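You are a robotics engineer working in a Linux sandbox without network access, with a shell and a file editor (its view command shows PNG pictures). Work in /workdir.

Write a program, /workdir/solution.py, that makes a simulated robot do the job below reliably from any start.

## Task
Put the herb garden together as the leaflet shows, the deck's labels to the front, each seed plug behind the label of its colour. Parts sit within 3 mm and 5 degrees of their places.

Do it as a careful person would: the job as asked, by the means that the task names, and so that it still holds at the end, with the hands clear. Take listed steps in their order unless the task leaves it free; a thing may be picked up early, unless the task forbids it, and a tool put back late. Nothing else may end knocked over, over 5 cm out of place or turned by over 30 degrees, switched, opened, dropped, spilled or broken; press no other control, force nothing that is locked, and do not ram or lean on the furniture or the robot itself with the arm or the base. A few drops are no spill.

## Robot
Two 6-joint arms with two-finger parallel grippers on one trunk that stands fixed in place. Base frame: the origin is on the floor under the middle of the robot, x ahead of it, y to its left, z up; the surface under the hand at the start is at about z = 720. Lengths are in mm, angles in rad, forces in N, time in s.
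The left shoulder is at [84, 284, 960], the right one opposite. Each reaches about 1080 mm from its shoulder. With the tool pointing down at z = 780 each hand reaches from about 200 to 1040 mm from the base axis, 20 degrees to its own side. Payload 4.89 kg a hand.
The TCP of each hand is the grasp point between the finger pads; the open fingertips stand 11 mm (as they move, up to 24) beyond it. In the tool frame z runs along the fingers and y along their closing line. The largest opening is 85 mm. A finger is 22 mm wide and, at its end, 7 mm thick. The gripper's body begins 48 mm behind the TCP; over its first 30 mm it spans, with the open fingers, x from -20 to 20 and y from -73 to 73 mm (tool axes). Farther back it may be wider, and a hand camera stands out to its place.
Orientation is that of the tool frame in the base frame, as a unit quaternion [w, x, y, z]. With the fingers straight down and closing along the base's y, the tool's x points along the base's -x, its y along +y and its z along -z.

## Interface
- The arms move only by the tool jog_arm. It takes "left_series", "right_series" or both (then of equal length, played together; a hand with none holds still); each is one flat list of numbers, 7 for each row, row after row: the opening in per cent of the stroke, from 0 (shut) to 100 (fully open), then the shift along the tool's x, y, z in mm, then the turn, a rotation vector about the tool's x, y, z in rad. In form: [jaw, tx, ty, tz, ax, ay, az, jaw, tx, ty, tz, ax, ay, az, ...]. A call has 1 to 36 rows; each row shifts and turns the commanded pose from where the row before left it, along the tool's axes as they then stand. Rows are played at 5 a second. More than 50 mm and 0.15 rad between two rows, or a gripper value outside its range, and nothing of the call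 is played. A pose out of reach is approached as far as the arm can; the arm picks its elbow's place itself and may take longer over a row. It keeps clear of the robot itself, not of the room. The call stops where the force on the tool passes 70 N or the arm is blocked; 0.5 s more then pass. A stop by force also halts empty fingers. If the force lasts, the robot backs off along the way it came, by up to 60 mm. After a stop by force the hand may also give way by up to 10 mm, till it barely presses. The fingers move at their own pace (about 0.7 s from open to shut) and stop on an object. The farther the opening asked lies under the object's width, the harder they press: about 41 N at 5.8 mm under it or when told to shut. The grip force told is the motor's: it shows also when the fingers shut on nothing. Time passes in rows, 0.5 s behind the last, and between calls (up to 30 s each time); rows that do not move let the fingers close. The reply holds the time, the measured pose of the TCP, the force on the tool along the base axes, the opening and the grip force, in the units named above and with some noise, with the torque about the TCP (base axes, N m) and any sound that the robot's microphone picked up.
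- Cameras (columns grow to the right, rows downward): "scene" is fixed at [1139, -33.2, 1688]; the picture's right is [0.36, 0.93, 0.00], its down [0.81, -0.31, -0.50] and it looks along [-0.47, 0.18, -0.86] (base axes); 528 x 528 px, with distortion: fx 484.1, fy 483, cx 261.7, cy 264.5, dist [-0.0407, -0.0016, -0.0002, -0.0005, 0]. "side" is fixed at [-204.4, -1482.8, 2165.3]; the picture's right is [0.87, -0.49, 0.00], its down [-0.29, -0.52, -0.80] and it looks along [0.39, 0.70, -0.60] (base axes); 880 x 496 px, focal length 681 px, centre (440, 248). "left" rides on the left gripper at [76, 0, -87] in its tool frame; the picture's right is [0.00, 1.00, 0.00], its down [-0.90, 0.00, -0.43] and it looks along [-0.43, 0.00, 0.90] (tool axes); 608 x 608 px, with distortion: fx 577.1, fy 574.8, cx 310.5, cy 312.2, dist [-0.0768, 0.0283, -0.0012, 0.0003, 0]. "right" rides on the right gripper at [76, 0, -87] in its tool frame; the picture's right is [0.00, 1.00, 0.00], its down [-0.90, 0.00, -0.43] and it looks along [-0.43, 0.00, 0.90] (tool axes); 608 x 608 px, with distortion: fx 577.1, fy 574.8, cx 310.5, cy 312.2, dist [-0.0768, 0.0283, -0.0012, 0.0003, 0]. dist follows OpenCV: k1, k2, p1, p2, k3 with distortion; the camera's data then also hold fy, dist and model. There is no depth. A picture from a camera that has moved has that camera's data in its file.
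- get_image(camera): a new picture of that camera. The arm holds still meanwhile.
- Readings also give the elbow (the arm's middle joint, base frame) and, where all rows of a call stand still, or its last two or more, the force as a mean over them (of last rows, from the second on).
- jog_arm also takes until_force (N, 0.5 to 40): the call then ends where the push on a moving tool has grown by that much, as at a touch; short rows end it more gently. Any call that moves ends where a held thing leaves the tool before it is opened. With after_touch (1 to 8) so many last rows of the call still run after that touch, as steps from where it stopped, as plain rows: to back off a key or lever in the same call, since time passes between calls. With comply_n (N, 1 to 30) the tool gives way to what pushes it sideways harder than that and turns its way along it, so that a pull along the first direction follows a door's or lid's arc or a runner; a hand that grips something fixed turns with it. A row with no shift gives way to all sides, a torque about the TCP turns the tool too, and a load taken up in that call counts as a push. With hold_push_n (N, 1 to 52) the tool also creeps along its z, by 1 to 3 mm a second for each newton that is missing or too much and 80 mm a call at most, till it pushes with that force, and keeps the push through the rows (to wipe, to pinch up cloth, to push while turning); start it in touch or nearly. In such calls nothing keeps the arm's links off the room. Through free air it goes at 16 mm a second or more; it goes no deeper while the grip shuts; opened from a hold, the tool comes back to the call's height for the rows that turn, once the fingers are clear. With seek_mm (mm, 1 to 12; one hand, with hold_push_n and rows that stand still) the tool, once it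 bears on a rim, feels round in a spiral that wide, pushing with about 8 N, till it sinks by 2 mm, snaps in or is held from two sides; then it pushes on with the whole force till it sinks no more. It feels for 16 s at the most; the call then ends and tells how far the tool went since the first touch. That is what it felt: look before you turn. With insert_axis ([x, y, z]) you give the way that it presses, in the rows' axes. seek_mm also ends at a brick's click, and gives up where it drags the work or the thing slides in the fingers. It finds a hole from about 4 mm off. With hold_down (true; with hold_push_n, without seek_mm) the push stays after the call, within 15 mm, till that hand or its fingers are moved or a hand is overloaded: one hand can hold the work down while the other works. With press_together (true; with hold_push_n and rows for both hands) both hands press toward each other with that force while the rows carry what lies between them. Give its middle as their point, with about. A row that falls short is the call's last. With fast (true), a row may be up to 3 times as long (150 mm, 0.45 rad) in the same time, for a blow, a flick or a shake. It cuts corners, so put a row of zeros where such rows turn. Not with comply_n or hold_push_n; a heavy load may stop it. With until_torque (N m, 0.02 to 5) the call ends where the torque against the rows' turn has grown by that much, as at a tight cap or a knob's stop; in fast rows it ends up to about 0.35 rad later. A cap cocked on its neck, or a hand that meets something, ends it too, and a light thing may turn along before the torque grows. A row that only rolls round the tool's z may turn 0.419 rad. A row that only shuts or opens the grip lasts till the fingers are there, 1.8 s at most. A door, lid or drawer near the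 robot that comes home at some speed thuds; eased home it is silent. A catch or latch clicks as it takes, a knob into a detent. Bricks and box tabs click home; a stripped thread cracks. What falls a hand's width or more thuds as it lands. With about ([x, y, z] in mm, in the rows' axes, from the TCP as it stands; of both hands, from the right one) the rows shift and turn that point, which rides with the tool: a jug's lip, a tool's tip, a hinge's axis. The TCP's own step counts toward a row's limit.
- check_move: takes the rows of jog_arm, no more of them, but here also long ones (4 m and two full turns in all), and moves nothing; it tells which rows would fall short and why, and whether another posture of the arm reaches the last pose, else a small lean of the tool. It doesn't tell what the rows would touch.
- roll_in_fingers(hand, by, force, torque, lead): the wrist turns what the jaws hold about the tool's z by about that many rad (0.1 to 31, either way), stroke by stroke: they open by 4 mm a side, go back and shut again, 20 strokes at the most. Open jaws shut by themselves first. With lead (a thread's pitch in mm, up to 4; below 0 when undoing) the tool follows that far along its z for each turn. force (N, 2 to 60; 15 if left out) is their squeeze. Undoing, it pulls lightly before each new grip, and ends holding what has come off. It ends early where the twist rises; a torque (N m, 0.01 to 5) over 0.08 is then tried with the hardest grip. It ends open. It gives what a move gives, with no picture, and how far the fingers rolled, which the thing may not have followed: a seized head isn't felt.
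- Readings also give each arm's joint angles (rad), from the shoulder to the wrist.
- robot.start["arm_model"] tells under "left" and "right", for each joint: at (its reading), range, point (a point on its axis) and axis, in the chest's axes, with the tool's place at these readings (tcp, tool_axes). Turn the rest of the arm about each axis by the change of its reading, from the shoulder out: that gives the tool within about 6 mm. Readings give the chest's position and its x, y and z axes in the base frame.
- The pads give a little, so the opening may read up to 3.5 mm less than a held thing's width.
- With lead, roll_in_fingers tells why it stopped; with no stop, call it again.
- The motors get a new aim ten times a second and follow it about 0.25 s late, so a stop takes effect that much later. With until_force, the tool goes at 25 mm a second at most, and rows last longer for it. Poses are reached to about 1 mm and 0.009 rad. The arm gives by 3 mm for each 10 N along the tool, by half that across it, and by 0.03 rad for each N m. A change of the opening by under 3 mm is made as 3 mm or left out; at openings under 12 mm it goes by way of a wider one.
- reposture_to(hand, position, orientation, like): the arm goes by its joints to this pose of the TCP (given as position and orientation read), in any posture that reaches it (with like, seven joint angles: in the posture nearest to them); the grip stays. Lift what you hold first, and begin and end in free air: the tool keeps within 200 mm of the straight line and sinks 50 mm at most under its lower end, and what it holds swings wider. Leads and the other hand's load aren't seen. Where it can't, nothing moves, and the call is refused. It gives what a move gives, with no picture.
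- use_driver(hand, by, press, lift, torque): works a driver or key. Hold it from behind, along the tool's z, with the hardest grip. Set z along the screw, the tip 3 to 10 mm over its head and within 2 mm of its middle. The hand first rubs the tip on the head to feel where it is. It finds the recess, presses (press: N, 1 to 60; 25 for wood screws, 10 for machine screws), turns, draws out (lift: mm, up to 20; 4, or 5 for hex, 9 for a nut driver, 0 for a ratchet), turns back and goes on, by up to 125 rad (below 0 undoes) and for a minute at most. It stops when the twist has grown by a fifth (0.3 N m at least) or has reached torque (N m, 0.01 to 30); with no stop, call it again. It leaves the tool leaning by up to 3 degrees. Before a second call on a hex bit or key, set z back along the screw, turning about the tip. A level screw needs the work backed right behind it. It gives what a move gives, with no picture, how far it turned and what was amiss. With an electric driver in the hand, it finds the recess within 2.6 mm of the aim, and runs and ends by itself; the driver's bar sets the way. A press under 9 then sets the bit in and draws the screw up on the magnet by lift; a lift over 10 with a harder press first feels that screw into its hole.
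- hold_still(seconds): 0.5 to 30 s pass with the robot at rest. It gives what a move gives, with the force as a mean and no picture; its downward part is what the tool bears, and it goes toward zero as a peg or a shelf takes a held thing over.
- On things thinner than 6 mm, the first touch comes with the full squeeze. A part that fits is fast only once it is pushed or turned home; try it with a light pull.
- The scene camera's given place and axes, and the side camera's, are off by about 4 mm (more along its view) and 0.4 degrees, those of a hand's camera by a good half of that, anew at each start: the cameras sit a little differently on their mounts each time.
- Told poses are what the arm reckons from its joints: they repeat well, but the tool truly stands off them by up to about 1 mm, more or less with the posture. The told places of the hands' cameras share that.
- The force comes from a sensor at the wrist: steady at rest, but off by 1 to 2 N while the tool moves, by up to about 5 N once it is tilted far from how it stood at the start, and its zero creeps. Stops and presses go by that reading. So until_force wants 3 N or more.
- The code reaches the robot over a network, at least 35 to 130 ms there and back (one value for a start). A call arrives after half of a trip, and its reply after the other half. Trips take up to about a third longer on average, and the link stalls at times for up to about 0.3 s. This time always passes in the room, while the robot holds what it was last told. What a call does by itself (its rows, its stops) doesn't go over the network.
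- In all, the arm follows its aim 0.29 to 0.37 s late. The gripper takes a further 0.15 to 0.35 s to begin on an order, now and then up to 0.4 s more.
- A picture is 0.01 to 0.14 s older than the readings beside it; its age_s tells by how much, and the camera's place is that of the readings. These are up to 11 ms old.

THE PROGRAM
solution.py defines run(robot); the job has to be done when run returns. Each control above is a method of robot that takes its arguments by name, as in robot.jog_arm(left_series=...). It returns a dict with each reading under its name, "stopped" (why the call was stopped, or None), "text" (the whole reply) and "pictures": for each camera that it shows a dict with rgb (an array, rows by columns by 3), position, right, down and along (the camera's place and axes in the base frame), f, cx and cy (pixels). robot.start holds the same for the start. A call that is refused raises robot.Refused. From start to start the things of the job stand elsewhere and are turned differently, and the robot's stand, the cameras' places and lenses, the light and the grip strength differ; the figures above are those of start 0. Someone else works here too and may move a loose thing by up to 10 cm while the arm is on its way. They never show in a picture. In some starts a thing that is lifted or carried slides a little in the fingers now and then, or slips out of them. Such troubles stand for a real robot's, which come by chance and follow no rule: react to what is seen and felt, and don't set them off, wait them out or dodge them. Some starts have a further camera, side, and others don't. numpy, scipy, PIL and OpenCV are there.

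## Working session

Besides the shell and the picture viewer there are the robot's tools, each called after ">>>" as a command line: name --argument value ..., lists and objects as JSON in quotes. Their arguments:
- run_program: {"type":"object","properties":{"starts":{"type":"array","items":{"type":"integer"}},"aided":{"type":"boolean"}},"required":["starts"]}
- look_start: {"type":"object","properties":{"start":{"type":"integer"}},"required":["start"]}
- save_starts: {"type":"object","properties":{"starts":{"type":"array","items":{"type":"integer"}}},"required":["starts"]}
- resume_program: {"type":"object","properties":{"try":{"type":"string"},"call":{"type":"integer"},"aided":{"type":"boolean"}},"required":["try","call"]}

Start 0 reads:
clock: 0.0
left_position: [690.4, 396.8, 1023.1]
left_orientation: [0.0, 0.0, 1.0, 0.0]
left_wrist_force: [0.0, 0.0, 0.0]
left_torque: [0.0, 0.0, 0.0]
left_width: 85.2
left_grasp_force: 0.2
left_joint angles: [-0.178, 0.326, 0.0, 1.494, 1.822, 1.571, -0.178]
left_elbow: [195.9, 437.1, 1362.0]
right_position: [602.4, -126.1, 1004.4]
right_orientation: [0.0, 0.0, 1.0, 0.0]
right_wrist_force: [0.0, 0.0, 0.0]
right_torque: [0.0, 0.0, 0.0]
right_width: 85.2
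right_grasp_force: 0.1
right_joint angles: [0.278, 0.307, 0.0, 1.571, 1.878, 1.571, 0.278]
right_elbow: [181.8, -377.9, 1365.0]
chest position: [0.1, 0.1, 960.1]
chest axes: [[1.0, 0.0, 0.0], [0.0, 1.0, 0.0], [0.0, 0.0, 1.0]]
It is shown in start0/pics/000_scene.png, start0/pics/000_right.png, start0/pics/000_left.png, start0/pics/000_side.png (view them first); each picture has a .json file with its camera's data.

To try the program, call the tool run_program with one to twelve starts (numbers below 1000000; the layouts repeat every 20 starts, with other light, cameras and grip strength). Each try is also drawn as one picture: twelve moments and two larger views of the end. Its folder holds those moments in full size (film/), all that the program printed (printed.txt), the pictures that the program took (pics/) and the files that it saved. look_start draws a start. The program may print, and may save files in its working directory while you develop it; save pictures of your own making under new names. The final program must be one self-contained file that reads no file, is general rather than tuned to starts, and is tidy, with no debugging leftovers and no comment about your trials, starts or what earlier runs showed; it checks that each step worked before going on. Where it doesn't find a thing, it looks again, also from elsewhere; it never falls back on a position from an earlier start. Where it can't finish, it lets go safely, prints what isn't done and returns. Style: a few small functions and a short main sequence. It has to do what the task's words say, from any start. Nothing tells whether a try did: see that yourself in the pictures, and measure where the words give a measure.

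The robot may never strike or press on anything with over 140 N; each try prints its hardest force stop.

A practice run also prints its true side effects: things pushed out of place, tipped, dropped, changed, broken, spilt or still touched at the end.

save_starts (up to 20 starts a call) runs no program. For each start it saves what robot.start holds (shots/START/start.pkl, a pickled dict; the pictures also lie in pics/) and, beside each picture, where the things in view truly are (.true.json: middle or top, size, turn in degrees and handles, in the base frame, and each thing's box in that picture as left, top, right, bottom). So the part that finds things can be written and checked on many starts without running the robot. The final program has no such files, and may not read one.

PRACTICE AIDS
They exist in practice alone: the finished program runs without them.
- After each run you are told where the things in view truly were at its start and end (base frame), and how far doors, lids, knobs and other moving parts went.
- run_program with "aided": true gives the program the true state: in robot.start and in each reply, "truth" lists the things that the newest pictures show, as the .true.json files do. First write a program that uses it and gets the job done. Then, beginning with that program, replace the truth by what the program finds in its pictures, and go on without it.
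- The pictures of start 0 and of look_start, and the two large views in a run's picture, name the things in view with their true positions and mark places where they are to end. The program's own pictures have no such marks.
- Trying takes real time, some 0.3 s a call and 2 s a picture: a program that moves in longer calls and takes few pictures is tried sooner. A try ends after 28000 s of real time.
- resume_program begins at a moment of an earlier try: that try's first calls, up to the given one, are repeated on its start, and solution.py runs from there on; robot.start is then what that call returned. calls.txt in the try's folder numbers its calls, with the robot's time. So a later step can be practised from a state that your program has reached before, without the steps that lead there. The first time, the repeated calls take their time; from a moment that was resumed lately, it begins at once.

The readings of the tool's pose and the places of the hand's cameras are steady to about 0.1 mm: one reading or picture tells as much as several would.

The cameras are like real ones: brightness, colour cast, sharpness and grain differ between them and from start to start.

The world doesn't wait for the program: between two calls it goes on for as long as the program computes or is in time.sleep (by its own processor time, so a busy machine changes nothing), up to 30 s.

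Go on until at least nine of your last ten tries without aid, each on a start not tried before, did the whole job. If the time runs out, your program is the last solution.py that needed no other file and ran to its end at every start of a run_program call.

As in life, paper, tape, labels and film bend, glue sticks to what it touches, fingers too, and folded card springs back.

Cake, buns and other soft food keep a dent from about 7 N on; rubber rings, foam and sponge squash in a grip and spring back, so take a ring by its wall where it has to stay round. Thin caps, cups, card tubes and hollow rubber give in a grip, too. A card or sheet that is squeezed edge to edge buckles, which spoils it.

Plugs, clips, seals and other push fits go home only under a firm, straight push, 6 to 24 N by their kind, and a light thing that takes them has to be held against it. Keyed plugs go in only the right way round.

```bash
cd /workdir; ls -laR . | head -50; for f in start0/pics/*.json; do echo $f; cat $f; echo; done; nproc; python3 --version
```

```text
.:
total 16
drwxr-xr-x  4 agent agent 4096 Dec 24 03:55 .
drwxr-xr-x 22 root  root  4096 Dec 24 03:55 ..
drwxr-xr-x  2 agent agent 4096 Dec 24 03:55 pics
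drwxr-xr-x  3 agent agent 4096 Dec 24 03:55 start0

./pics:
total 8
drwxr-xr-x 2 agent agent 4096 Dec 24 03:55 .
drwxr-xr-x 4 agent agent 4096 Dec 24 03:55 ..

./start0:
total 12
drwxr-xr-x 3 agent agent 4096 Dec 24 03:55 .
drwxr-xr-x 4 agent agent 4096 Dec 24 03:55 ..
drwxr-xr-x 2 agent agent 4096 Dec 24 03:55 pics

./start0/pics:
total 1740
drwxr-xr-x 2 agent agent   4096 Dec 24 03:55 .
drwxr-xr-x 3 agent agent   4096 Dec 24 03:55 ..
-rw-r--r-- 1 agent agent    273 Jan  1  1970 000_left.json
-rw-r--r-- 1 agent agent 420042 Jan  1  1970 000_left.png
-rw-r--r-- 1 agent agent    273 Jan  1  1970 000_right.json
-rw-r--r-- 1 agent agent 374537 Jan  1  1970 000_right.png
-rw-r--r-- 1 agent agent    275 Jan  1  1970 000_scene.json
-rw-r--r-- 1 agent agent 380305 Jan  1  1970 000_scene.png
-rw-r--r-- 1 agent agent    199 Jan  1  1970 000_side.json
-rw-r--r-- 1 agent agent 573946 Jan  1  1970 000_side.png
start0/pics/000_left.json
{"position": [614.8, 396.4, 1110.2], "right": [-0.0014, 1.0, -0.0001], "down": [0.9034, 0.0013, 0.4287], "along": [0.4287, 0.0005, -0.9034], "f": 577.1, "cx": 310.5, "cy": 312.2, "fy": 574.8, "dist": [-0.0768, 0.0283, -0.0012, 0.0003, 0], "model": "radial", "age_s": 0.086}
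start0/pics/000_right.json
{"position": [525.9, -125.6, 1091.7], "right": [-0.001, 1.0, -0.0001], "down": [0.9039, 0.0009, 0.4278], "along": [0.4278, 0.0004, -0.9039], "f": 577.1, "cx": 310.5, "cy": 312.2, "fy": 574.8, "dist": [-0.0768, 0.0283, -0.0012, 0.0003, 0], "model": "radial", "age_s": 0.103}
start0/pics/000_scene.json
{"position": [1139.0, -33.2, 1688.0], "right": [0.3574, 0.934, 0.0], "down": [0.8065, -0.3086, -0.5043], "along": [-0.471, 0.1802, -0.8635], "f": 484.1, "cx": 261.7, "cy": 264.5, "fy": 483.0, "dist": [-0.0407, -0.0016, -0.0002, -0.0005, 0], "model": "radial", "age_s": 0.088}
start0/pics/000_side.json
{"position": [-204.4, -1482.8, 2165.3], "right": [0.8728, -0.4881, 0.0], "down": [-0.2905, -0.5194, -0.8036], "along": [0.3922, 0.7014, -0.5951], "f": 681.4, "cx": 440.0, "cy": 248.0, "age_s": 0.091}
2
Python 3.13.15
```

View /workdir/start0/pics/000_scene.png

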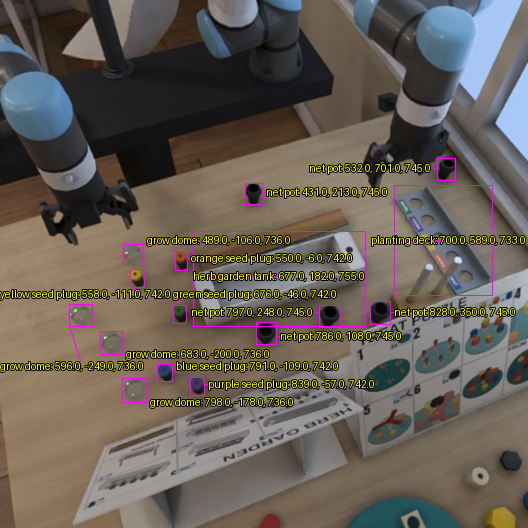

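View /workdir/start0/pics/000_right.png

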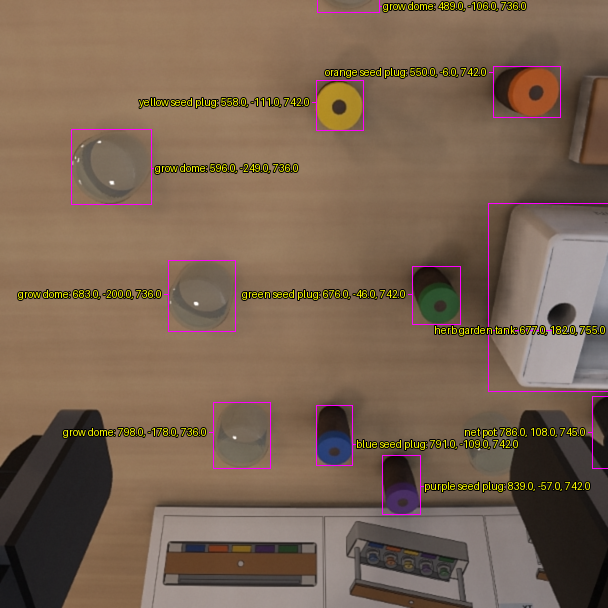

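View /workdir/start0/pics/000_left.png

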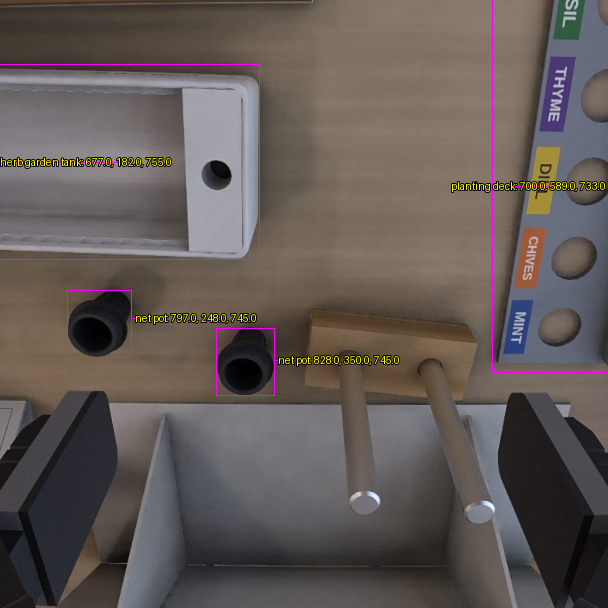

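View /workdir/start0/pics/000_side.png

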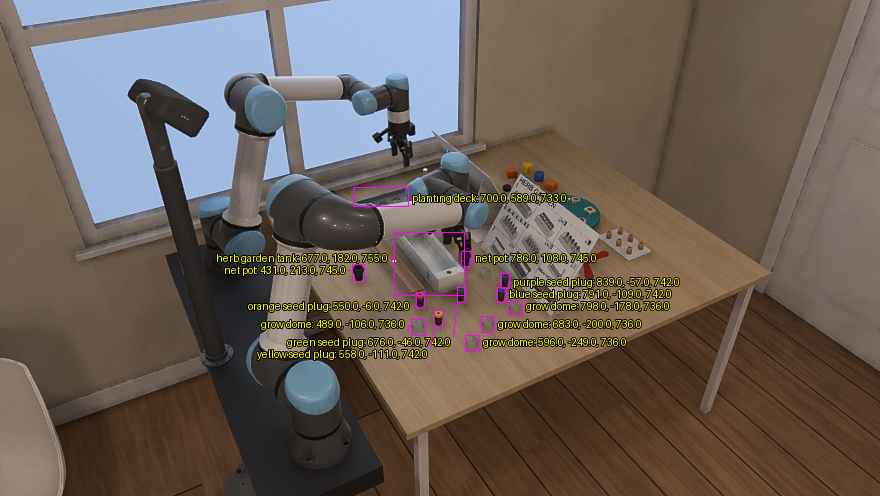

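>>> save_starts --starts '[0,1,2,3,4,5,6,7,8,9,10,11,12,13,14,15,16,17,18,19]'

```text
shots/0: start.pkl, pics/000_scene.true.json, pics/000_right.true.json, pics/000_left.true.json, pics/000_side.true.json
shots/1: start.pkl, pics/000_scene.true.json, pics/000_right.true.json, pics/000_left.true.json, pics/000_side.true.json
shots/2: start.pkl, pics/000_scene.true.json, pics/000_right.true.json, pics/000_left.true.json, pics/000_side.true.json
shots/3: start.pkl, pics/000_scene.true.json, pics/000_right.true.json, pics/000_left.true.json, pics/000_side.true.json
shots/4: start.pkl, pics/000_scene.true.json, pics/000_right.true.json, pics/000_left.true.json, pics/000_side.true.json
shots/5: start.pkl, pics/000_scene.true.json, pics/000_right.true.json, pics/000_left.true.json, pics/000_side.true.json
shots/6: start.pkl, pics/000_scene.true.json, pics/000_right.true.json, pics/000_left.true.json, pics/000_side.true.json
shots/7: start.pkl, pics/000_scene.true.json, pics/000_right.true.json, pics/000_left.true.json, pics/000_side.true.json
shots/8: start.pkl, pics/000_scene.true.json, pics/000_right.true.json, pics/000_left.true.json, pics/000_side.true.json
shots/9: start.pkl, pics/000_scene.true.json, pics/000_right.true.json, pics/000_left.true.json, pics/000_side.true.json
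shots/10: start.pkl, pics/000_scene.true.json, pics/000_right.true.json, pics/000_left.true.json, pics/000_side.true.json
shots/11: start.pkl, pics/000_scene.true.json, pics/000_right.true.json, pics/000_left.true.json, pics/000_side.true.json
shots/12: start.pkl, pics/000_scene.true.json, pics/000_right.true.json, pics/000_left.true.json, pics/000_side.true.json
shots/13: start.pkl, pics/000_scene.true.json, pics/000_right.true.json, pics/000_left.true.json, pics/000_side.true.json
shots/14: start.pkl, pics/000_scene.true.json, pics/000_right.true.json, pics/000_left.true.json, pics/000_side.true.json
shots/15: start.pkl, pics/000_scene.true.json, pics/000_right.true.json, pics/000_left.true.json, pics/000_side.true.json
shots/16: start.pkl, pics/000_scene.true.json, pics/000_right.true.json, pics/000_left.true.json, pics/000_side.true.json
shots/17: start.pkl, pics/000_scene.true.json, pics/000_right.true.json, pics/000_left.true.json, pics/000_side.true.json
shots/18: start.pkl, pics/000_scene.true.json, pics/000_right.true.json, pics/000_left.true.json, pics/000_side.true.json
shots/19: start.pkl, pics/000_scene.true.json, pics/000_right.true.json, pics/000_left.true.json, pics/000_side.true.json
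```

```bash
cd /workdir; ls shots/0 shots/0/pics; cat shots/0/pics/000_scene.true.json; echo; cat shots/0/pics/000_left.true.json; python3 -c "
import pickle
d=pickle.load(open('shots/0/start.pkl','rb'))
for k,v in d.items():
    if k!='pictures': print(k,':',v)
for k,v in d['pictures'].items(): print(k,{a:(b if a!='rgb' else b.shape) for a,b in v.items()})
"; pip list 2>/dev/null
```

```text
shots/0:
pics
start.pkl

shots/0/pics:
000_left.json
000_left.png
000_left.true.json
000_right.json
000_right.png
000_right.true.json
000_scene.json
000_scene.png
000_scene.true.json
000_side.json
000_side.png
000_side.true.json
{"time_s": 0.0, "things": [{"name": "herb garden tank", "centre": [677.0, 182.0, 755.0], "size": [360.0, 100.0, 70.0], "yaw": -92.0, "tilt": 0, "foot_top_z": [720.0, 790.0], "box": [193, 231, 365, 326]}, {"name": "planting deck", "centre": [700.0, 589.0, 733.0], "size": [288.0, 91.0, 26.0], "yaw": 0.0, "tilt": 0, "foot_top_z": [720.0, 746.0], "box": [394, 185, 492, 295]}, {"name": "net pot", "centre": [786.0, 108.0, 745.0], "size": [41.0, 41.0, 50.0], "yaw": -152.0, "tilt": 0, "foot_top_z": [720.0, 770.0], "box": [256, 322, 276, 344]}, {"name": "green seed plug", "centre": [676.0, -46.0, 742.0], "size": [25.0, 25.0, 44.0], "yaw": -15.0, "tilt": 0, "foot_top_z": [720.0, 764.0], "box": [173, 305, 186, 323]}, {"name": "grow dome", "centre": [489.0, -106.0, 736.0], "size": [42.0, 42.0, 33.0], "yaw": 158.0, "tilt": 0, "foot_top_z": [720.0, 753.0], "box": [123, 244, 143, 265]}, {"name": "net pot", "centre": [431.0, 213.0, 745.0], "size": [41.0, 41.0, 50.0], "yaw": -80.0, "tilt": 0, "foot_top_z": [720.0, 770.0], "box": [245, 183, 262, 204]}, {"name": "purple seed plug", "centre": [839.0, -57.0, 742.0], "size": [25.0, 25.0, 44.0], "yaw": 26.0, "tilt": 0, "foot_top_z":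 [720.0, 764.0], "box": [190, 377, 204, 395]}, {"name": "grow dome", "centre": [683.0, -200.0, 736.0], "size": [42.0, 42.0, 33.0], "yaw": -106.0, "tilt": 0, "foot_top_z": [720.0, 753.0], "box": [100, 331, 122, 354]}, {"name": "net pot", "centre": [828.0, 350.0, 745.0], "size": [41.0, 41.0, 50.0], "yaw": 173.0, "tilt": 0, "foot_top_z": [720.0, 770.0], "box": [370, 301, 390, 324]}, {"name": "yellow seed plug", "centre": [558.0, -111.0, 742.0], "size": [25.0, 25.0, 44.0], "yaw": 51.0, "tilt": 0, "foot_top_z": [720.0, 764.0], "box": [130, 269, 144, 287]}, {"name": "grow dome", "centre": [596.0, -249.0, 736.0], "size": [42.0, 42.0, 33.0], "yaw": -147.0, "tilt": 0, "foot_top_z": [720.0, 753.0], "box": [69, 304, 92, 326]}, {"name": "net pot", "centre": [532.0, 701.0, 745.0], "size": [41.0, 41.0, 50.0], "yaw": -141.0, "tilt": 0, "foot_top_z": [720.0, 770.0], "box": [437, 158, 455, 180]}, {"name": "orange seed plug", "centre": [550.0, -6.0, 742.0], "size": [25.0, 25.0, 44.0], "yaw": -52.0, "tilt": 0, "foot_top_z": [720.0, 764.0], "box": [175, 251, 187, 270]}, {"name": "grow dome", "centre": [798.0, -178.0, 736.0], "size": [42.0, 42.0, 33.0], "yaw": 93.0, "tilt": 0, "foot_top_z": [720.0, 753.0], "box": [122, 378, 146, 402]}, {"name": "net pot", "centre": [797.0, 248.0, 745.0], "size": [41.0, 41.0, 50.0], "yaw": -80.0, "tilt": 0, "foot_top_z": [720.0, 770.0], "box": [319, 305, 340, 327]}, {"name": "blue seed plug", "centre": [791.0, -109.0, 742.0], "size": [25.0, 25.0, 44.0], "yaw": 38.0, "tilt": 0, "foot_top_z": [720.0, 764.0], "box": [157, 364, 172, 381]}]}
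{"time_s": 0.0, "things": [{"name": "herb garden tank", "centre": [677.0, 182.0, 755.0], "size": [360.0, 100.0, 70.0], "yaw": -92.0, "tilt": 0, "foot_top_z": [720.0, 790.0], "box": [-9, 64, 259, 259]}, {"name": "planting deck", "centre": [700.0, 589.0, 733.0], "size": [288.0, 91.0, 26.0], "yaw": 0.0, "tilt": 0, "foot_top_z": [720.0, 746.0], "box": [492, -5, 630, 372]}, {"name": "net pot", "centre": [786.0, 108.0, 745.0], "size": [41.0, 41.0, 50.0], "yaw": -152.0, "tilt": 0, "foot_top_z": [720.0, 770.0]}, {"name": "green seed plug", "centre": [676.0, -46.0, 742.0], "size": [25.0, 25.0, 44.0], "yaw": -15.0, "tilt": 0, "foot_top_z": [720.0, 764.0]}, {"name": "grow dome", "centre": [489.0, -106.0, 736.0], "size": [42.0, 42.0, 33.0], "yaw": 158.0, "tilt": 0, "foot_top_z": [720.0, 753.0]}, {"name": "net pot", "centre": [431.0, 213.0, 745.0], "size": [41.0, 41.0, 50.0], "yaw": -80.0, "tilt": 0, "foot_top_z": [720.0, 770.0]}, {"name": "purple seed plug", "centre": [839.0, -57.0, 742.0], "size": [25.0, 25.0, 44.0], "yaw": 26.0, "tilt": 0, "foot_top_z": [720.0, 764.0]}, {"name": "grow dome", "centre": [683.0, -200.0, 736.0], "size": [42.0, 42.0, 33.0], "yaw": -106.0, "tilt": 0, "foot_top_z": [720.0, 753.0]}, {"name": "net pot", "centre": [828.0, 350.0, 745.0], "size": [41.0, 41.0, 50.0], "yaw": 173.0, "tilt": 0, "foot_top_z": [720.0, 770.0], "box": [216, 328, 274, 395]}, {"name": "yellow seed plug", "centre": [558.0, -111.0, 742.0], "size": [25.0, 25.0, 44.0], "yaw": 51.0, "tilt": 0, "foot_top_z": [720.0, 764.0]}, {"name": "grow dome", "centre": [596.0, -249.0, 736.0], "size": [42.0, 42.0, 33.0], "yaw": -147.0, "tilt": 0, "foot_top_z": [720.0, 753.0]}, {"name": "net pot", "centre": [532.0, 701.0, 745.0], "size": [41.0, 41.0, 50.0], "yaw": -141.0, "tilt": 0, "foot_top_z": [720.0, 770.0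]}, {"name": "orange seed plug", "centre": [550.0, -6.0, 742.0], "size": [25.0, 25.0, 44.0], "yaw": -52.0, "tilt": 0, "foot_top_z": [720.0, 764.0]}, {"name": "grow dome", "centre": [798.0, -178.0, 736.0], "size": [42.0, 42.0, 33.0], "yaw": 93.0, "tilt": 0, "foot_top_z": [720.0, 753.0]}, {"name": "net pot", "centre": [797.0, 248.0, 745.0], "size": [41.0, 41.0, 50.0], "yaw": -80.0, "tilt": 0, "foot_top_z": [720.0, 770.0], "box": [67, 290, 131, 357]}, {"name": "blue seed plug", "centre": [791.0, -109.0, 742.0], "size": [25.0, 25.0, 44.0], "yaw": 38.0, "tilt": 0, "foot_top_z": [720.0, 764.0]}]}stopped : None
text : clock: 0.0
left_position: [690.4, 396.8, 1023.1]
left_orientation: [0.0, 0.0, 1.0, 0.0]
left_wrist_force: [0.0, 0.0, 0.0]
left_torque: [0.0, 0.0, 0.0]
left_width: 85.2
left_grasp_force: 0.2
left_joint angles: [-0.178, 0.326, 0.0, 1.494, 1.822, 1.571, -0.178]
left_elbow: [195.9, 437.1, 1362.0]
right_position: [602.4, -126.1, 1004.4]
right_orientation: [0.0, 0.0, 1.0, 0.0]
right_wrist_force: [0.0, 0.0, 0.0]
right_torque: [0.0, 0.0, 0.0]
right_width: 85.2
right_grasp_force: 0.1
right_joint angles: [0.278, 0.307, 0.0, 1.571, 1.878, 1.571, 0.278]
right_elbow: [181.8, -377.9, 1365.0]
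chest position: [0.1, 0.1, 960.1]
chest axes: [[1.0, 0.0, 0.0], [0.0, 1.0, 0.0], [0.0, 0.0, 1.0]]
clock : 0.0
left_position : [690.4, 396.8, 1023.1]
left_orientation : [0.0, 0.0, 1.0, 0.0]
left_wrist_force : [0.0, 0.0, 0.0]
left_torque : [0.0, 0.0, 0.0]
left_width : 85.2
left_grasp_force : 0.2
left_joint angles : [-0.178, 0.326, 0.0, 1.494, 1.822, 1.571, -0.178]
left_elbow : [195.9, 437.1, 1362.0]
right_position : [602.4, -126.1, 1004.4]
right_orientation : [0.0, 0.0, 1.0, 0.0]
right_wrist_force : [0.0, 0.0, 0.0]
right_torque : [0.0, 0.0, 0.0]
right_width : 85.2
right_grasp_force : 0.1
right_joint angles : [0.278, 0.307, 0.0, 1.571, 1.878, 1.571, 0.278]
right_elbow : [181.8, -377.9, 1365.0]
chest position : [0.1, 0.1, 960.1]
chest axes : [[1.0, 0.0, 0.0], [0.0, 1.0, 0.0], [0.0, 0.0, 1.0]]
arm_model : {'left': {'at': [-0.17767, 0.32725, 0.0, 1.494, 1.8216, 1.57062, -0.17767], 'range': [[-2.96706, 2.96706], [-1.65806, 1.95477], [0.0, 0.0], [0.03491, 2.86234], [-1.15192, 4.76475], [-2.96706, 2.96706], [-3.05433, 3.05433]], 'point': [[60.0, 420.0, 0.0], [84.4, 284.2, 0.0], [84.4, 284.2, 0.0], [195.7, 437.2, 402.4], [569.5, 504.4, 305.3], [591.9, 379.3, 305.3], [690.4, 397.0, 205.3]], 'axis': [[0.0, 0.0, -1.0], [-0.1767, 0.9843, 0.0], [0.0, 0.0, 0.0], [-0.1767, 0.9843, 0.0], [0.1767, -0.9843, 0.0], [0.9843, 0.1767, 0.0004], [-0.0004, 0.0001, 1.0]], 'slides': [False, False, False, False, False, False, False], 'tcp': [690.4, 397.0, 63.3], 'tool_axes': [[-1.0, 0.0, -0.0004], [0.0, 1.0, -0.0001], [0.0004, -0.0001, -1.0]]}, 'right': {'at': [0.27733, 0.30753, 0.0, 1.57062, 1.8778, 1.5708, 0.27716], 'range': [[-2.96706, 2.96706], [-1.65806, 1.95477], [0.0, 0.0], [0.03491, 2.86234], [-1.15192, 4.76475], [-2.96706, 2.96706], [-3.05433, 3.05433]], 'point': [[60.0, -420.0, 0.0], [22.2,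 -287.3, 0.0], [22.2, -287.3, 0.0], [181.9, -378.0, 405.0], [541.2, -275.7, 286.4], [506.4, -153.6, 286.4], [602.5, -126.2, 186.4]], 'axis': [[0.0, 0.0, 1.0], [-0.2738, 0.9618, 0.0], [0.0, 0.0, 0.0], [-0.2738, 0.9618, 0.0], [0.2738, -0.9618, 0.0], [-0.9618, -0.2738, 0.0005], [-0.0005, -0.0001, -1.0]], 'slides': [False, False, False, False, False, False, False], 'tcp': [602.5, -126.2, 44.3], 'tool_axes': [[-1.0, -0.0002, 0.0005], [-0.0002, 1.0, -0.0001], [-0.0005, -0.0001, -1.0]]}}
scene {'position': array([1139. ,  -33.2, 1688. ]), 'right': array([0.3574, 0.934 , 0.    ]), 'down': array([ 0.8065, -0.3086, -0.5043]), 'along': array([-0.471 ,  0.1802, -0.8635]), 'f': 484.1, 'cx': 261.7, 'cy': 264.5, 'fy': 483.0, 'dist': array([-0.0407, -0.0016, -0.0002, -0.0005,  0.    ]), 'model': 'radial', 'age_s': 0.088, 'rgb': (528, 528, 3)}
right {'position': array([ 525.9, -125.6, 1091.7]), 'right': array([-1.e-03,  1.e+00, -1.e-04]), 'down': array([9.039e-01, 9.000e-04, 4.278e-01]), 'along': array([ 4.278e-01,  4.000e-04, -9.039e-01]), 'f': 577.1, 'cx': 310.5, 'cy': 312.2, 'fy': 574.8, 'dist': array([-0.0768,  0.0283, -0.0012,  0.0003,  0.    ]), 'model': 'radial', 'age_s': 0.103, 'rgb': (608, 608, 3)}
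left {'position': array([ 614.8,  396.4, 1110.2]), 'right': array([-1.4e-03,  1.0e+00, -1.0e-04]), 'down': array([0.9034, 0.0013, 0.4287]), 'along': array([ 4.287e-01,  5.000e-04, -9.034e-01]), 'f': 577.1, 'cx': 310.5, 'cy': 312.2, 'fy': 574.8, 'dist': array([-0.0768,  0.0283, -0.0012,  0.0003,  0.    ]), 'model': 'radial', 'age_s': 0.086, 'rgb': (608, 608, 3)}
side {'position': array([ -204.4, -1482.8,  2165.3]), 'right': array([ 0.8728, -0.4881,  0.    ]), 'down': array([-0.2905, -0.5194, -0.8036]), 'along': array([ 0.3922,  0.7014, -0.5951]), 'f': 681.4, 'cx': 440.0, 'cy': 248.0, 'age_s': 0.091, 'rgb': (496, 880, 3)}
```

```bash
cd /workdir; mkdir -p v; python3 -c "
import cv2,numpy as np
for g in range(5):
    ims=[cv2.resize(cv2.imread(f'shots/{i}/pics/000_scene.png'),None,fx=1.5,fy=1.5,interpolation=cv2.INTER_CUBIC) for i in range(g*4,g*4+4)]
    cv2.imwrite(f'v/sc{g}.png',np.vstack([np.hstack(ims[:2]),np.hstack(ims[2:])]))
"
```

```text
(no output)
```

View /workdir/v/sc0.png

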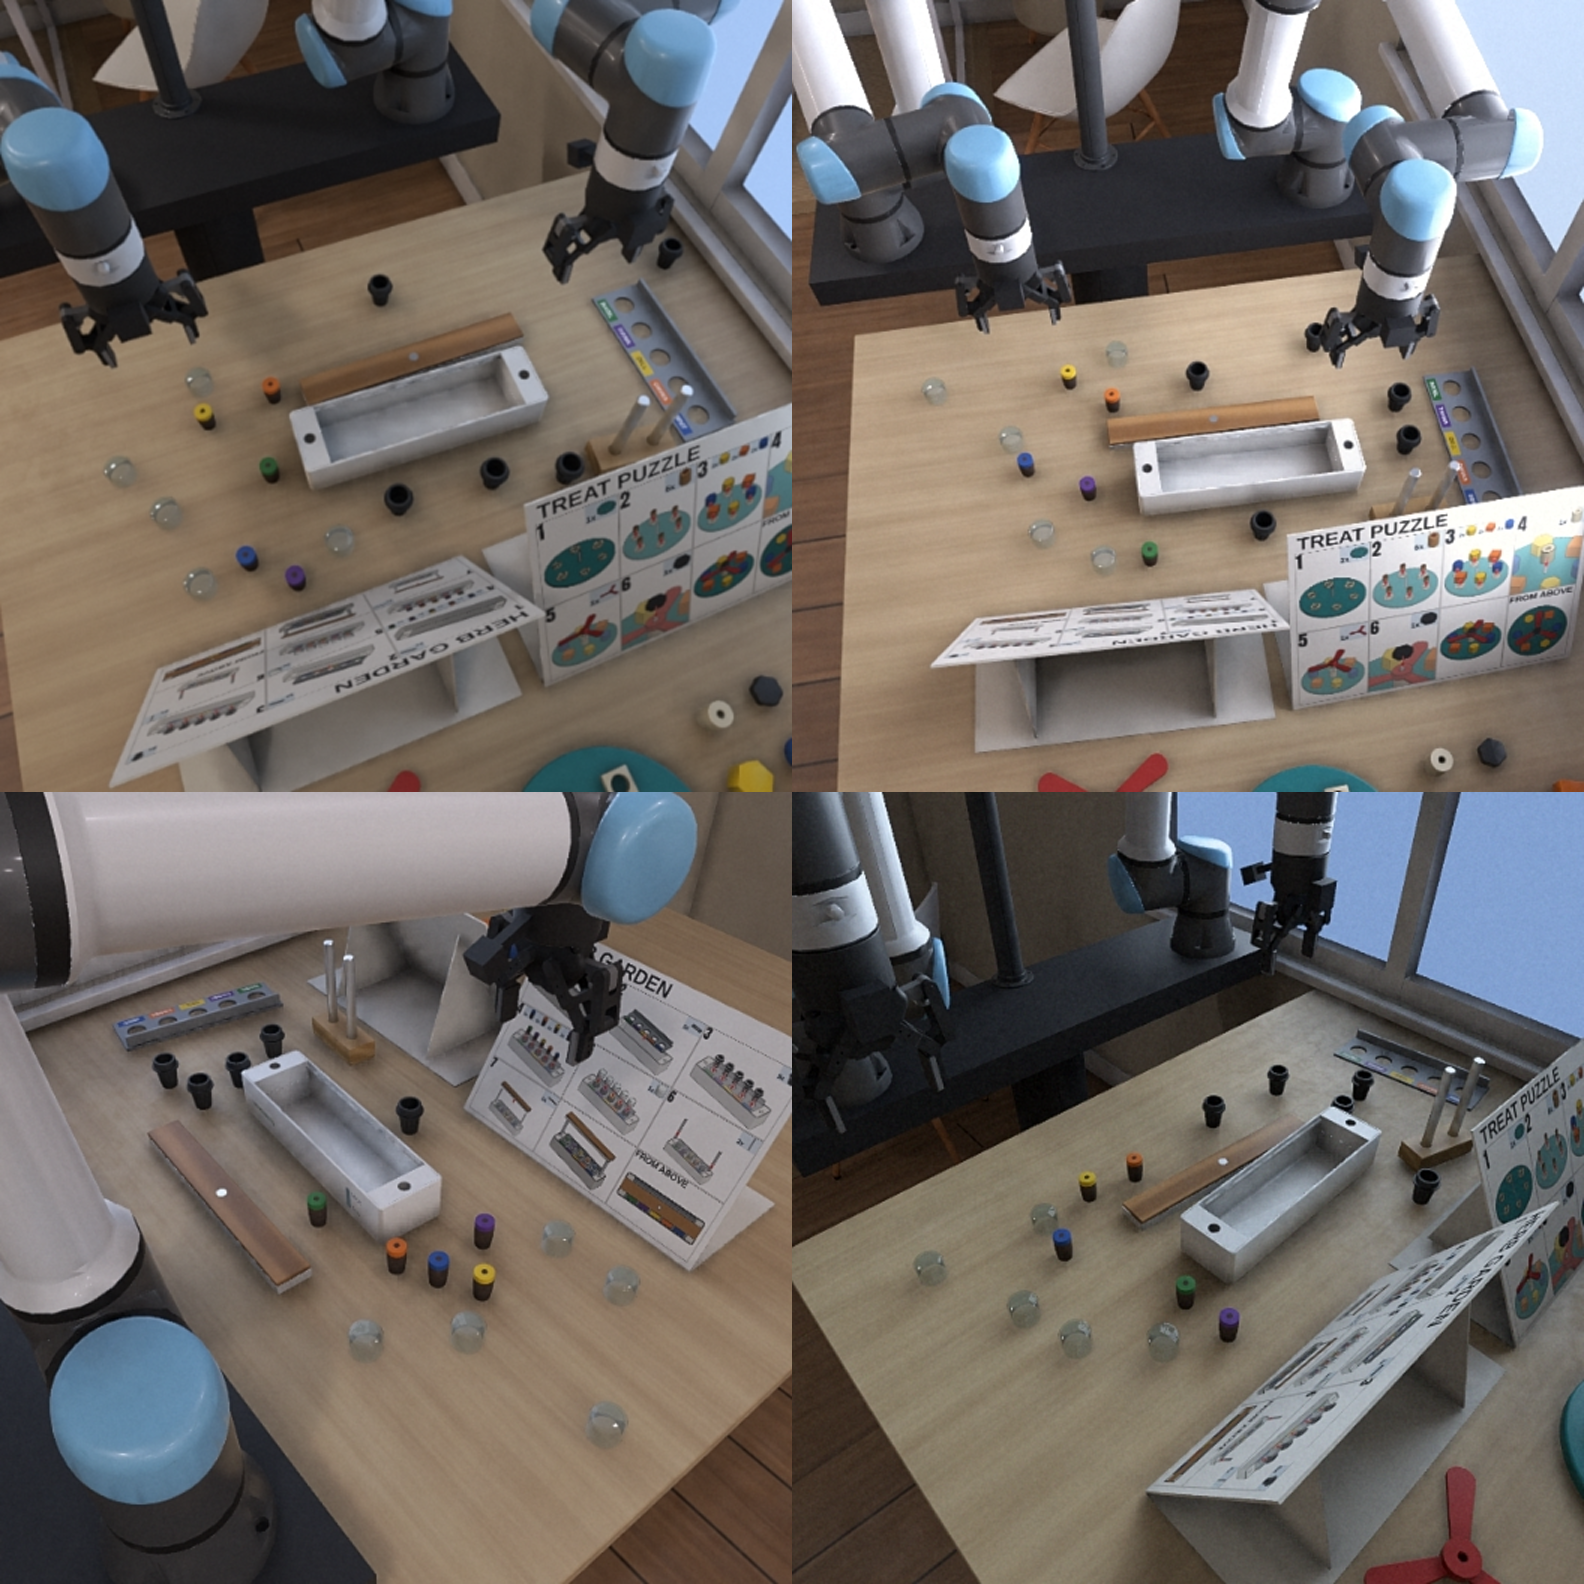

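View /workdir/v/sc1.png

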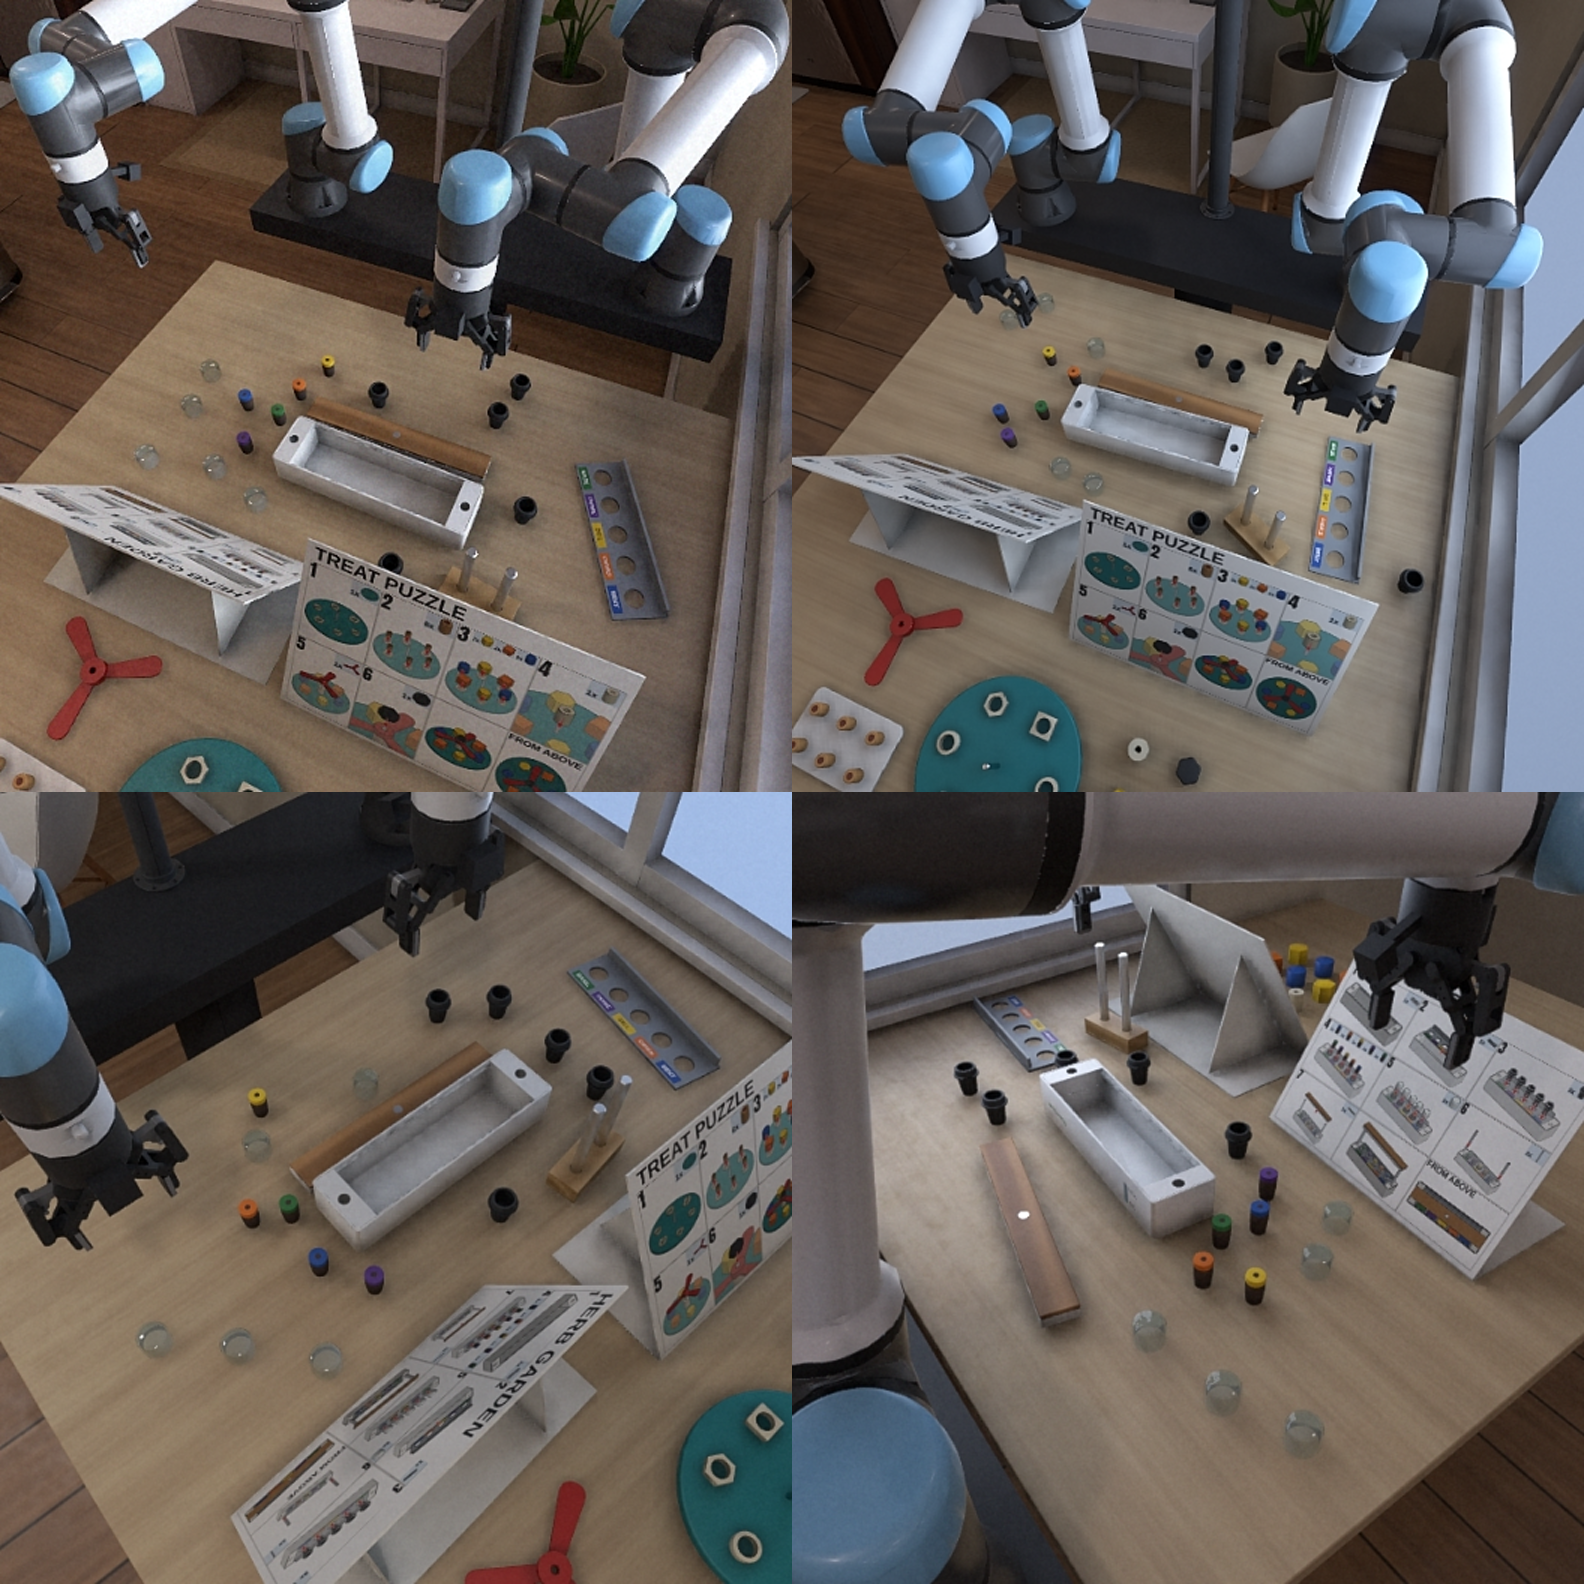

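```bash
cd /workdir; python3 -c "
import json,pickle,collections
for i in range(20):
    t=json.load(open(f'shots/{i}/pics/000_scene.true.json'))['things']
    d=pickle.load(open(f'shots/{i}/start.pkl','rb'))
    print('==',i,d['left_position'],d['right_position'],d['chest position'],d['pictures']['scene']['position'],list(d['pictures']), len(t))
    for x in t:
        if x['name'] not in('net pot','grow dome') and 'plug' not in x['name']: print('  ',x['name'],x['centre'],x['size'],x['yaw'],x['foot_top_z'])
    print('  ',dict(collections.Counter((x['name'].split()[0],tuple(x['size'])) for x in t if x['name'] in('net pot','grow dome'))), [x['name'].split()[0] for x in t if 'plug' in x['name']])
"; python3 -c "
import cv2,scipy,numpy,PIL;print(cv2.__version__,scipy.__version__,numpy.__version__)
try:
    import matplotlib; print('mpl')
except Exception as e: print(e)
try:
    import torch; print('torch')
except Exception as e: print(e)
"; free -g; which gcc g++
```

```text
== 0 [690.4, 396.8, 1023.1] [602.4, -126.1, 1004.4] [0.1, 0.1, 960.1] [1139.   -33.2 1688. ] ['scene', 'right', 'left', 'side'] 16
   herb garden tank [677.0, 182.0, 755.0] [360.0, 100.0, 70.0] -92.0 [720.0, 790.0]
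   planting deck [700.0, 589.0, 733.0] [288.0, 91.0, 26.0] 0.0 [720.0, 746.0]
   {('net', (41.0, 41.0, 50.0)): 5, ('grow', (42.0, 42.0, 33.0)): 4} ['green', 'purple', 'yellow', 'orange', 'blue']
== 1 [680.4, 294.6, 1073.1] [538.5, -156.2, 1066.4] [-0.0, 0.1, 960.0] [1312.4  -68.6 1987.4] ['scene', 'right', 'left', 'side'] 16
   herb garden tank [648.0, 156.0, 755.0] [360.0, 100.0, 70.0] -92.0 [720.0, 790.0]
   planting deck [649.0, 549.0, 733.0] [288.0, 91.0, 26.0] -3.0 [720.0, 746.0]
   {('net', (41.0, 41.0, 50.0)): 5, ('grow', (42.0, 42.0, 33.0)): 4} ['green', 'purple', 'yellow', 'orange', 'blue']
== 2 [554.5, 84.7, 1064.1] [525.9, -342.2, 1082.6] [0.0, -0.0, 960.0] [  10.5 -779.3 1512.4] ['scene', 'right', 'left', 'side'] 16
   herb garden tank [491.0, -29.0, 755.0] [360.0, 100.0, 70.0] -92.0 [720.0, 790.0]
   planting deck [519.0, 434.0, 733.0] [288.0, 91.0, 26.0] 171.0 [720.0, 746.0]
   {('net', (41.0, 41.0, 50.0)): 5, ('grow', (42.0, 42.0, 33.0)): 4} ['green', 'purple', 'yellow', 'orange', 'blue']
== 3 [548.0, 118.3, 1020.0] [592.0, -496.1, 1090.2] [0.0, 0.0, 960.1] [1126.2 -633.2 1435.9] ['scene', 'right', 'left', 'side'] 16
   herb garden tank [704.0, -26.0, 755.0] [360.0, 100.0, 70.0] -87.0 [720.0, 790.0]
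   planting deck [629.0, 436.0, 733.0] [288.0, 91.0, 26.0] 7.0 [720.0, 746.0]
   {('net', (41.0, 41.0, 50.0)): 5, ('grow', (42.0, 42.0, 33.0)): 4} ['green', 'purple', 'yellow', 'orange', 'blue']
== 4 [607.1, 117.0, 1038.8] [640.4, -449.1, 1063.5] [-0.1, -0.1, 959.9] [1170.7  263.9 1695.5] ['scene', 'right', 'left', 'side'] 16
   herb garden tank [704.0, 31.0, 755.0] [360.0, 100.0, 70.0] -91.0 [720.0, 790.0]
   planting deck [620.0, 450.0, 733.0] [288.0, 91.0, 26.0] 25.0 [720.0, 746.0]
   {('net', (41.0, 41.0, 50.0)): 5, ('grow', (42.0, 42.0, 33.0)): 4} ['green', 'purple', 'yellow', 'orange', 'blue']
== 5 [593.7, 389.1, 1029.9] [594.7, -164.6, 1039.8] [0.1, 0.1, 960.0] [1062.2  332.3 1707.3] ['scene', 'right', 'left', 'side'] 16
   herb garden tank [574.0, 89.0, 755.0] [360.0, 100.0, 70.0] -88.0 [720.0, 790.0]
   planting deck [577.0, 480.0, 733.0] [288.0, 91.0, 26.0] 5.0 [720.0, 746.0]
   {('net', (41.0, 41.0, 50.0)): 5, ('grow', (42.0, 42.0, 33.0)): 4} ['green', 'purple', 'yellow', 'orange', 'blue']
== 6 [556.8, 61.7, 1085.1] [610.7, -380.7, 1027.7] [0.0, 0.0, 959.9] [1038.5 -403.6 1672. ] ['scene', 'right', 'left', 'side'] 16
   herb garden tank [618.0, 20.0, 755.0] [360.0, 100.0, 70.0] -89.0 [720.0, 790.0]
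   planting deck [626.0, 462.0, 733.0] [288.0, 91.0, 26.0] -10.0 [720.0, 746.0]
   {('net', (41.0, 41.0, 50.0)): 5, ('grow', (42.0, 42.0, 33.0)): 4} ['green', 'purple', 'yellow', 'orange', 'blue']
== 7 [537.1, 160.1, 1068.6] [643.1, -329.1, 1076.1] [0.2, 0.0, 960.0] [  79.1 -721.7 1438.5] ['scene', 'right', 'left', 'side'] 16
   herb garden tank [544.0, 64.0, 755.0] [360.0, 100.0, 70.0] -95.0 [720.0, 790.0]
   planting deck [601.0, 505.0, 733.0] [288.0, 91.0, 26.0] 85.0 [720.0, 746.0]
   {('net', (41.0, 41.0, 50.0)): 5, ('grow', (42.0, 42.0, 33.0)): 4} ['green', 'purple', 'yellow', 'orange', 'blue']
== 8 [556.1, 73.1, 1053.0] [583.5, -372.1, 1033.1] [0.0, -0.0, 960.0] [ 336.3 -870.9 1405.8] ['scene', 'right', 'left', 'side'] 16
   herb garden tank [673.0, -37.0, 755.0] [360.0, 100.0, 70.0] -91.0 [720.0, 790.0]
   planting deck [592.0, 422.0, 733.0] [288.0, 91.0, 26.0] -1.0 [720.0, 746.0]
   {('net', (41.0, 41.0, 50.0)): 5, ('grow', (42.0, 42.0, 33.0)): 4} ['green', 'purple', 'yellow', 'orange', 'blue']
== 9 [544.6, 134.2, 1057.3] [510.4, -436.4, 1070.9] [-0.1, 0.0, 960.1] [1330.6 -328.1 1564.5] ['scene', 'right', 'left', 'side'] 16
   herb garden tank [748.0, 15.0, 755.0] [360.0, 100.0, 70.0] -88.0 [720.0, 790.0]
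   planting deck [748.0, 432.0, 733.0] [288.0, 91.0, 26.0] 173.0 [720.0, 746.0]
   {('net', (41.0, 41.0, 50.0)): 5, ('grow', (42.0, 42.0, 33.0)): 4} ['green', 'purple', 'yellow', 'orange', 'blue']
== 10 [534.0, 170.4, 991.2] [621.3, -319.3, 1065.3] [-0.0, -0.2, 960.1] [ 358.8 -749.2 1385.5] ['scene', 'right', 'left', 'side'] 16
   herb garden tank [685.0, 27.0, 755.0] [360.0, 100.0, 70.0] -90.0 [720.0, 790.0]
   planting deck [656.0, 465.0, 733.0] [288.0, 91.0, 26.0] 9.0 [720.0, 746.0]
   {('net', (41.0, 41.0, 50.0)): 5, ('grow', (42.0, 42.0, 33.0)): 4} ['green', 'purple', 'yellow', 'orange', 'blue']
== 11 [558.7, 46.8, 1059.6] [612.2, -506.8, 1048.0] [-0.1, -0.1, 960.0] [1253.5 -683.  1747.5] ['scene', 'right', 'left', 'side'] 16
   herb garden tank [542.0, 32.0, 755.0] [360.0, 100.0, 70.0] -88.0 [720.0, 790.0]
   planting deck [569.0, 487.0, 733.0] [288.0, 91.0, 26.0] 6.0 [720.0, 746.0]
   {('net', (41.0, 41.0, 50.0)): 5, ('grow', (42.0, 42.0, 33.0)): 4} ['green', 'purple', 'yellow', 'orange', 'blue']
== 12 [555.2, 261.0, 1046.6] [509.6, -231.7, 1062.3] [-0.0, 0.0, 960.1] [ 761.2 -533.9 1601.9] ['scene', 'right', 'left', 'side'] 16
   herb garden tank [634.0, 130.0, 755.0] [360.0, 100.0, 70.0] 107.0 [720.0, 790.0]
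   planting deck [460.0, 597.0, 733.0] [288.0, 91.0, 26.0] -174.0 [720.0, 746.0]
   {('net', (41.0, 41.0, 50.0)): 5, ('grow', (42.0, 42.0, 33.0)): 4} ['green', 'purple', 'yellow', 'orange', 'blue']
== 13 [579.9, 162.2, 1073.8] [518.1, -306.2, 989.9] [0.0, 0.1, 960.2] [ -364.7 -1780.2  2030. ] ['scene', 'right', 'left', 'side'] 16
   herb garden tank [535.0, 77.0, 755.0] [360.0, 100.0, 70.0] -90.0 [720.0, 790.0]
   planting deck [566.0, 496.0, 733.0] [288.0, 91.0, 26.0] -2.0 [720.0, 746.0]
   {('net', (41.0, 41.0, 50.0)): 5, ('grow', (42.0, 42.0, 33.0)): 4} ['green', 'purple', 'yellow', 'orange', 'blue']
== 14 [594.2, 369.4, 1015.4] [583.2, -198.8, 1055.5] [0.2, -0.1, 959.9] [ 116.9 -673.3 1444. ] ['scene', 'right', 'left', 'side'] 16
   herb garden tank [623.0, 153.0, 755.0] [360.0, 100.0, 70.0] -92.0 [720.0, 790.0]
   planting deck [642.0, 611.0, 733.0] [288.0, 91.0, 26.0] -162.0 [720.0, 746.0]
   {('net', (41.0, 41.0, 50.0)): 5, ('grow', (42.0, 42.0, 33.0)): 4} ['green', 'purple', 'yellow', 'orange', 'blue']
== 15 [532.7, 269.3, 985.2] [539.9, -308.9, 990.8] [0.2, -0.0, 959.8] [ 811.6 -569.  1549. ] ['scene', 'right', 'left', 'side'] 16
   herb garden tank [535.0, 77.0, 755.0] [360.0, 100.0, 70.0] -90.0 [720.0, 790.0]
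   planting deck [488.0, 530.0, 733.0] [288.0, 91.0, 26.0] -10.0 [720.0, 746.0]
   {('net', (41.0, 41.0, 50.0)): 5, ('grow', (42.0, 42.0, 33.0)): 4} ['green', 'purple', 'yellow', 'orange', 'blue']
== 16 [613.2, 185.4, 1007.3] [517.6, -381.3, 1017.0] [0.0, -0.1, 960.1] [ -138.5 -1410.5  1775.5] ['scene', 'right', 'left', 'side'] 16
   herb garden tank [585.0, 59.0, 755.0] [360.0, 100.0, 70.0] -90.0 [720.0, 790.0]
   planting deck [623.0, 447.0, 733.0] [288.0, 91.0, 26.0] 1.0 [720.0, 746.0]
   {('net', (41.0, 41.0, 50.0)): 5, ('grow', (42.0, 42.0, 33.0)): 4} ['green', 'purple', 'yellow', 'orange', 'blue']
== 17 [527.8, 188.5, 1071.5] [610.4, -403.6, 1030.8] [-0.0, 0.1, 960.0] [ 773.8 -781.2 1584.1] ['scene', 'right', 'left', 'side'] 16
   herb garden tank [698.0, 8.0, 755.0] [360.0, 100.0, 70.0] -88.0 [720.0, 790.0]
   planting deck [599.0, 436.0, 733.0] [288.0, 91.0, 26.0] 177.0 [720.0, 746.0]
   {('net', (41.0, 41.0, 50.0)): 5, ('grow', (42.0, 42.0, 33.0)): 4} ['green', 'purple', 'yellow', 'orange', 'blue']
== 18 [563.1, 407.2, 1067.2] [546.2, -125.8, 1070.1] [0.1, -0.1, 959.9] [ 886.7 -559.1 1505.5] ['scene', 'right', 'left', 'side'] 16
   herb garden tank [677.0, 121.0, 755.0] [360.0, 100.0, 70.0] -91.0 [720.0, 790.0]
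   planting deck [700.0, 539.0, 733.0] [288.0, 91.0, 26.0] 0.0 [720.0, 746.0]
   {('net', (41.0, 41.0, 50.0)): 5, ('grow', (42.0, 42.0, 33.0)): 4} ['green', 'purple', 'yellow', 'orange', 'blue']
== 19 [586.5, 285.0, 1054.1] [534.9, -165.3, 1076.7] [-0.0, 0.0, 959.9] [ 122.1 -651.9 1468. ] ['scene', 'right', 'left', 'side'] 16
   herb garden tank [691.0, 125.0, 755.0] [360.0, 100.0, 70.0] -87.0 [720.0, 790.0]
   planting deck [578.0, 568.0, 733.0] [288.0, 91.0, 26.0] -7.0 [720.0, 746.0]
   {('net', (41.0, 41.0, 50.0)): 5, ('grow', (42.0, 42.0, 33.0)): 4} ['green', 'purple', 'yellow', 'orange', 'blue']
4.12.0 1.16.1 2.3.5
No module named 'matplotlib'
No module named 'torch'
               total        used        free      shared  buff/cache   available
Mem:               3           0           3           0           0           3
Swap:              0           0           0which: no gcc in (/usr/local/sbin:/usr/local/bin:/usr/sbin:/usr/bin:/sbin:/bin)
which: no g++ in (/usr/local/sbin:/usr/local/bin:/usr/sbin:/usr/bin:/sbin:/bin)
```

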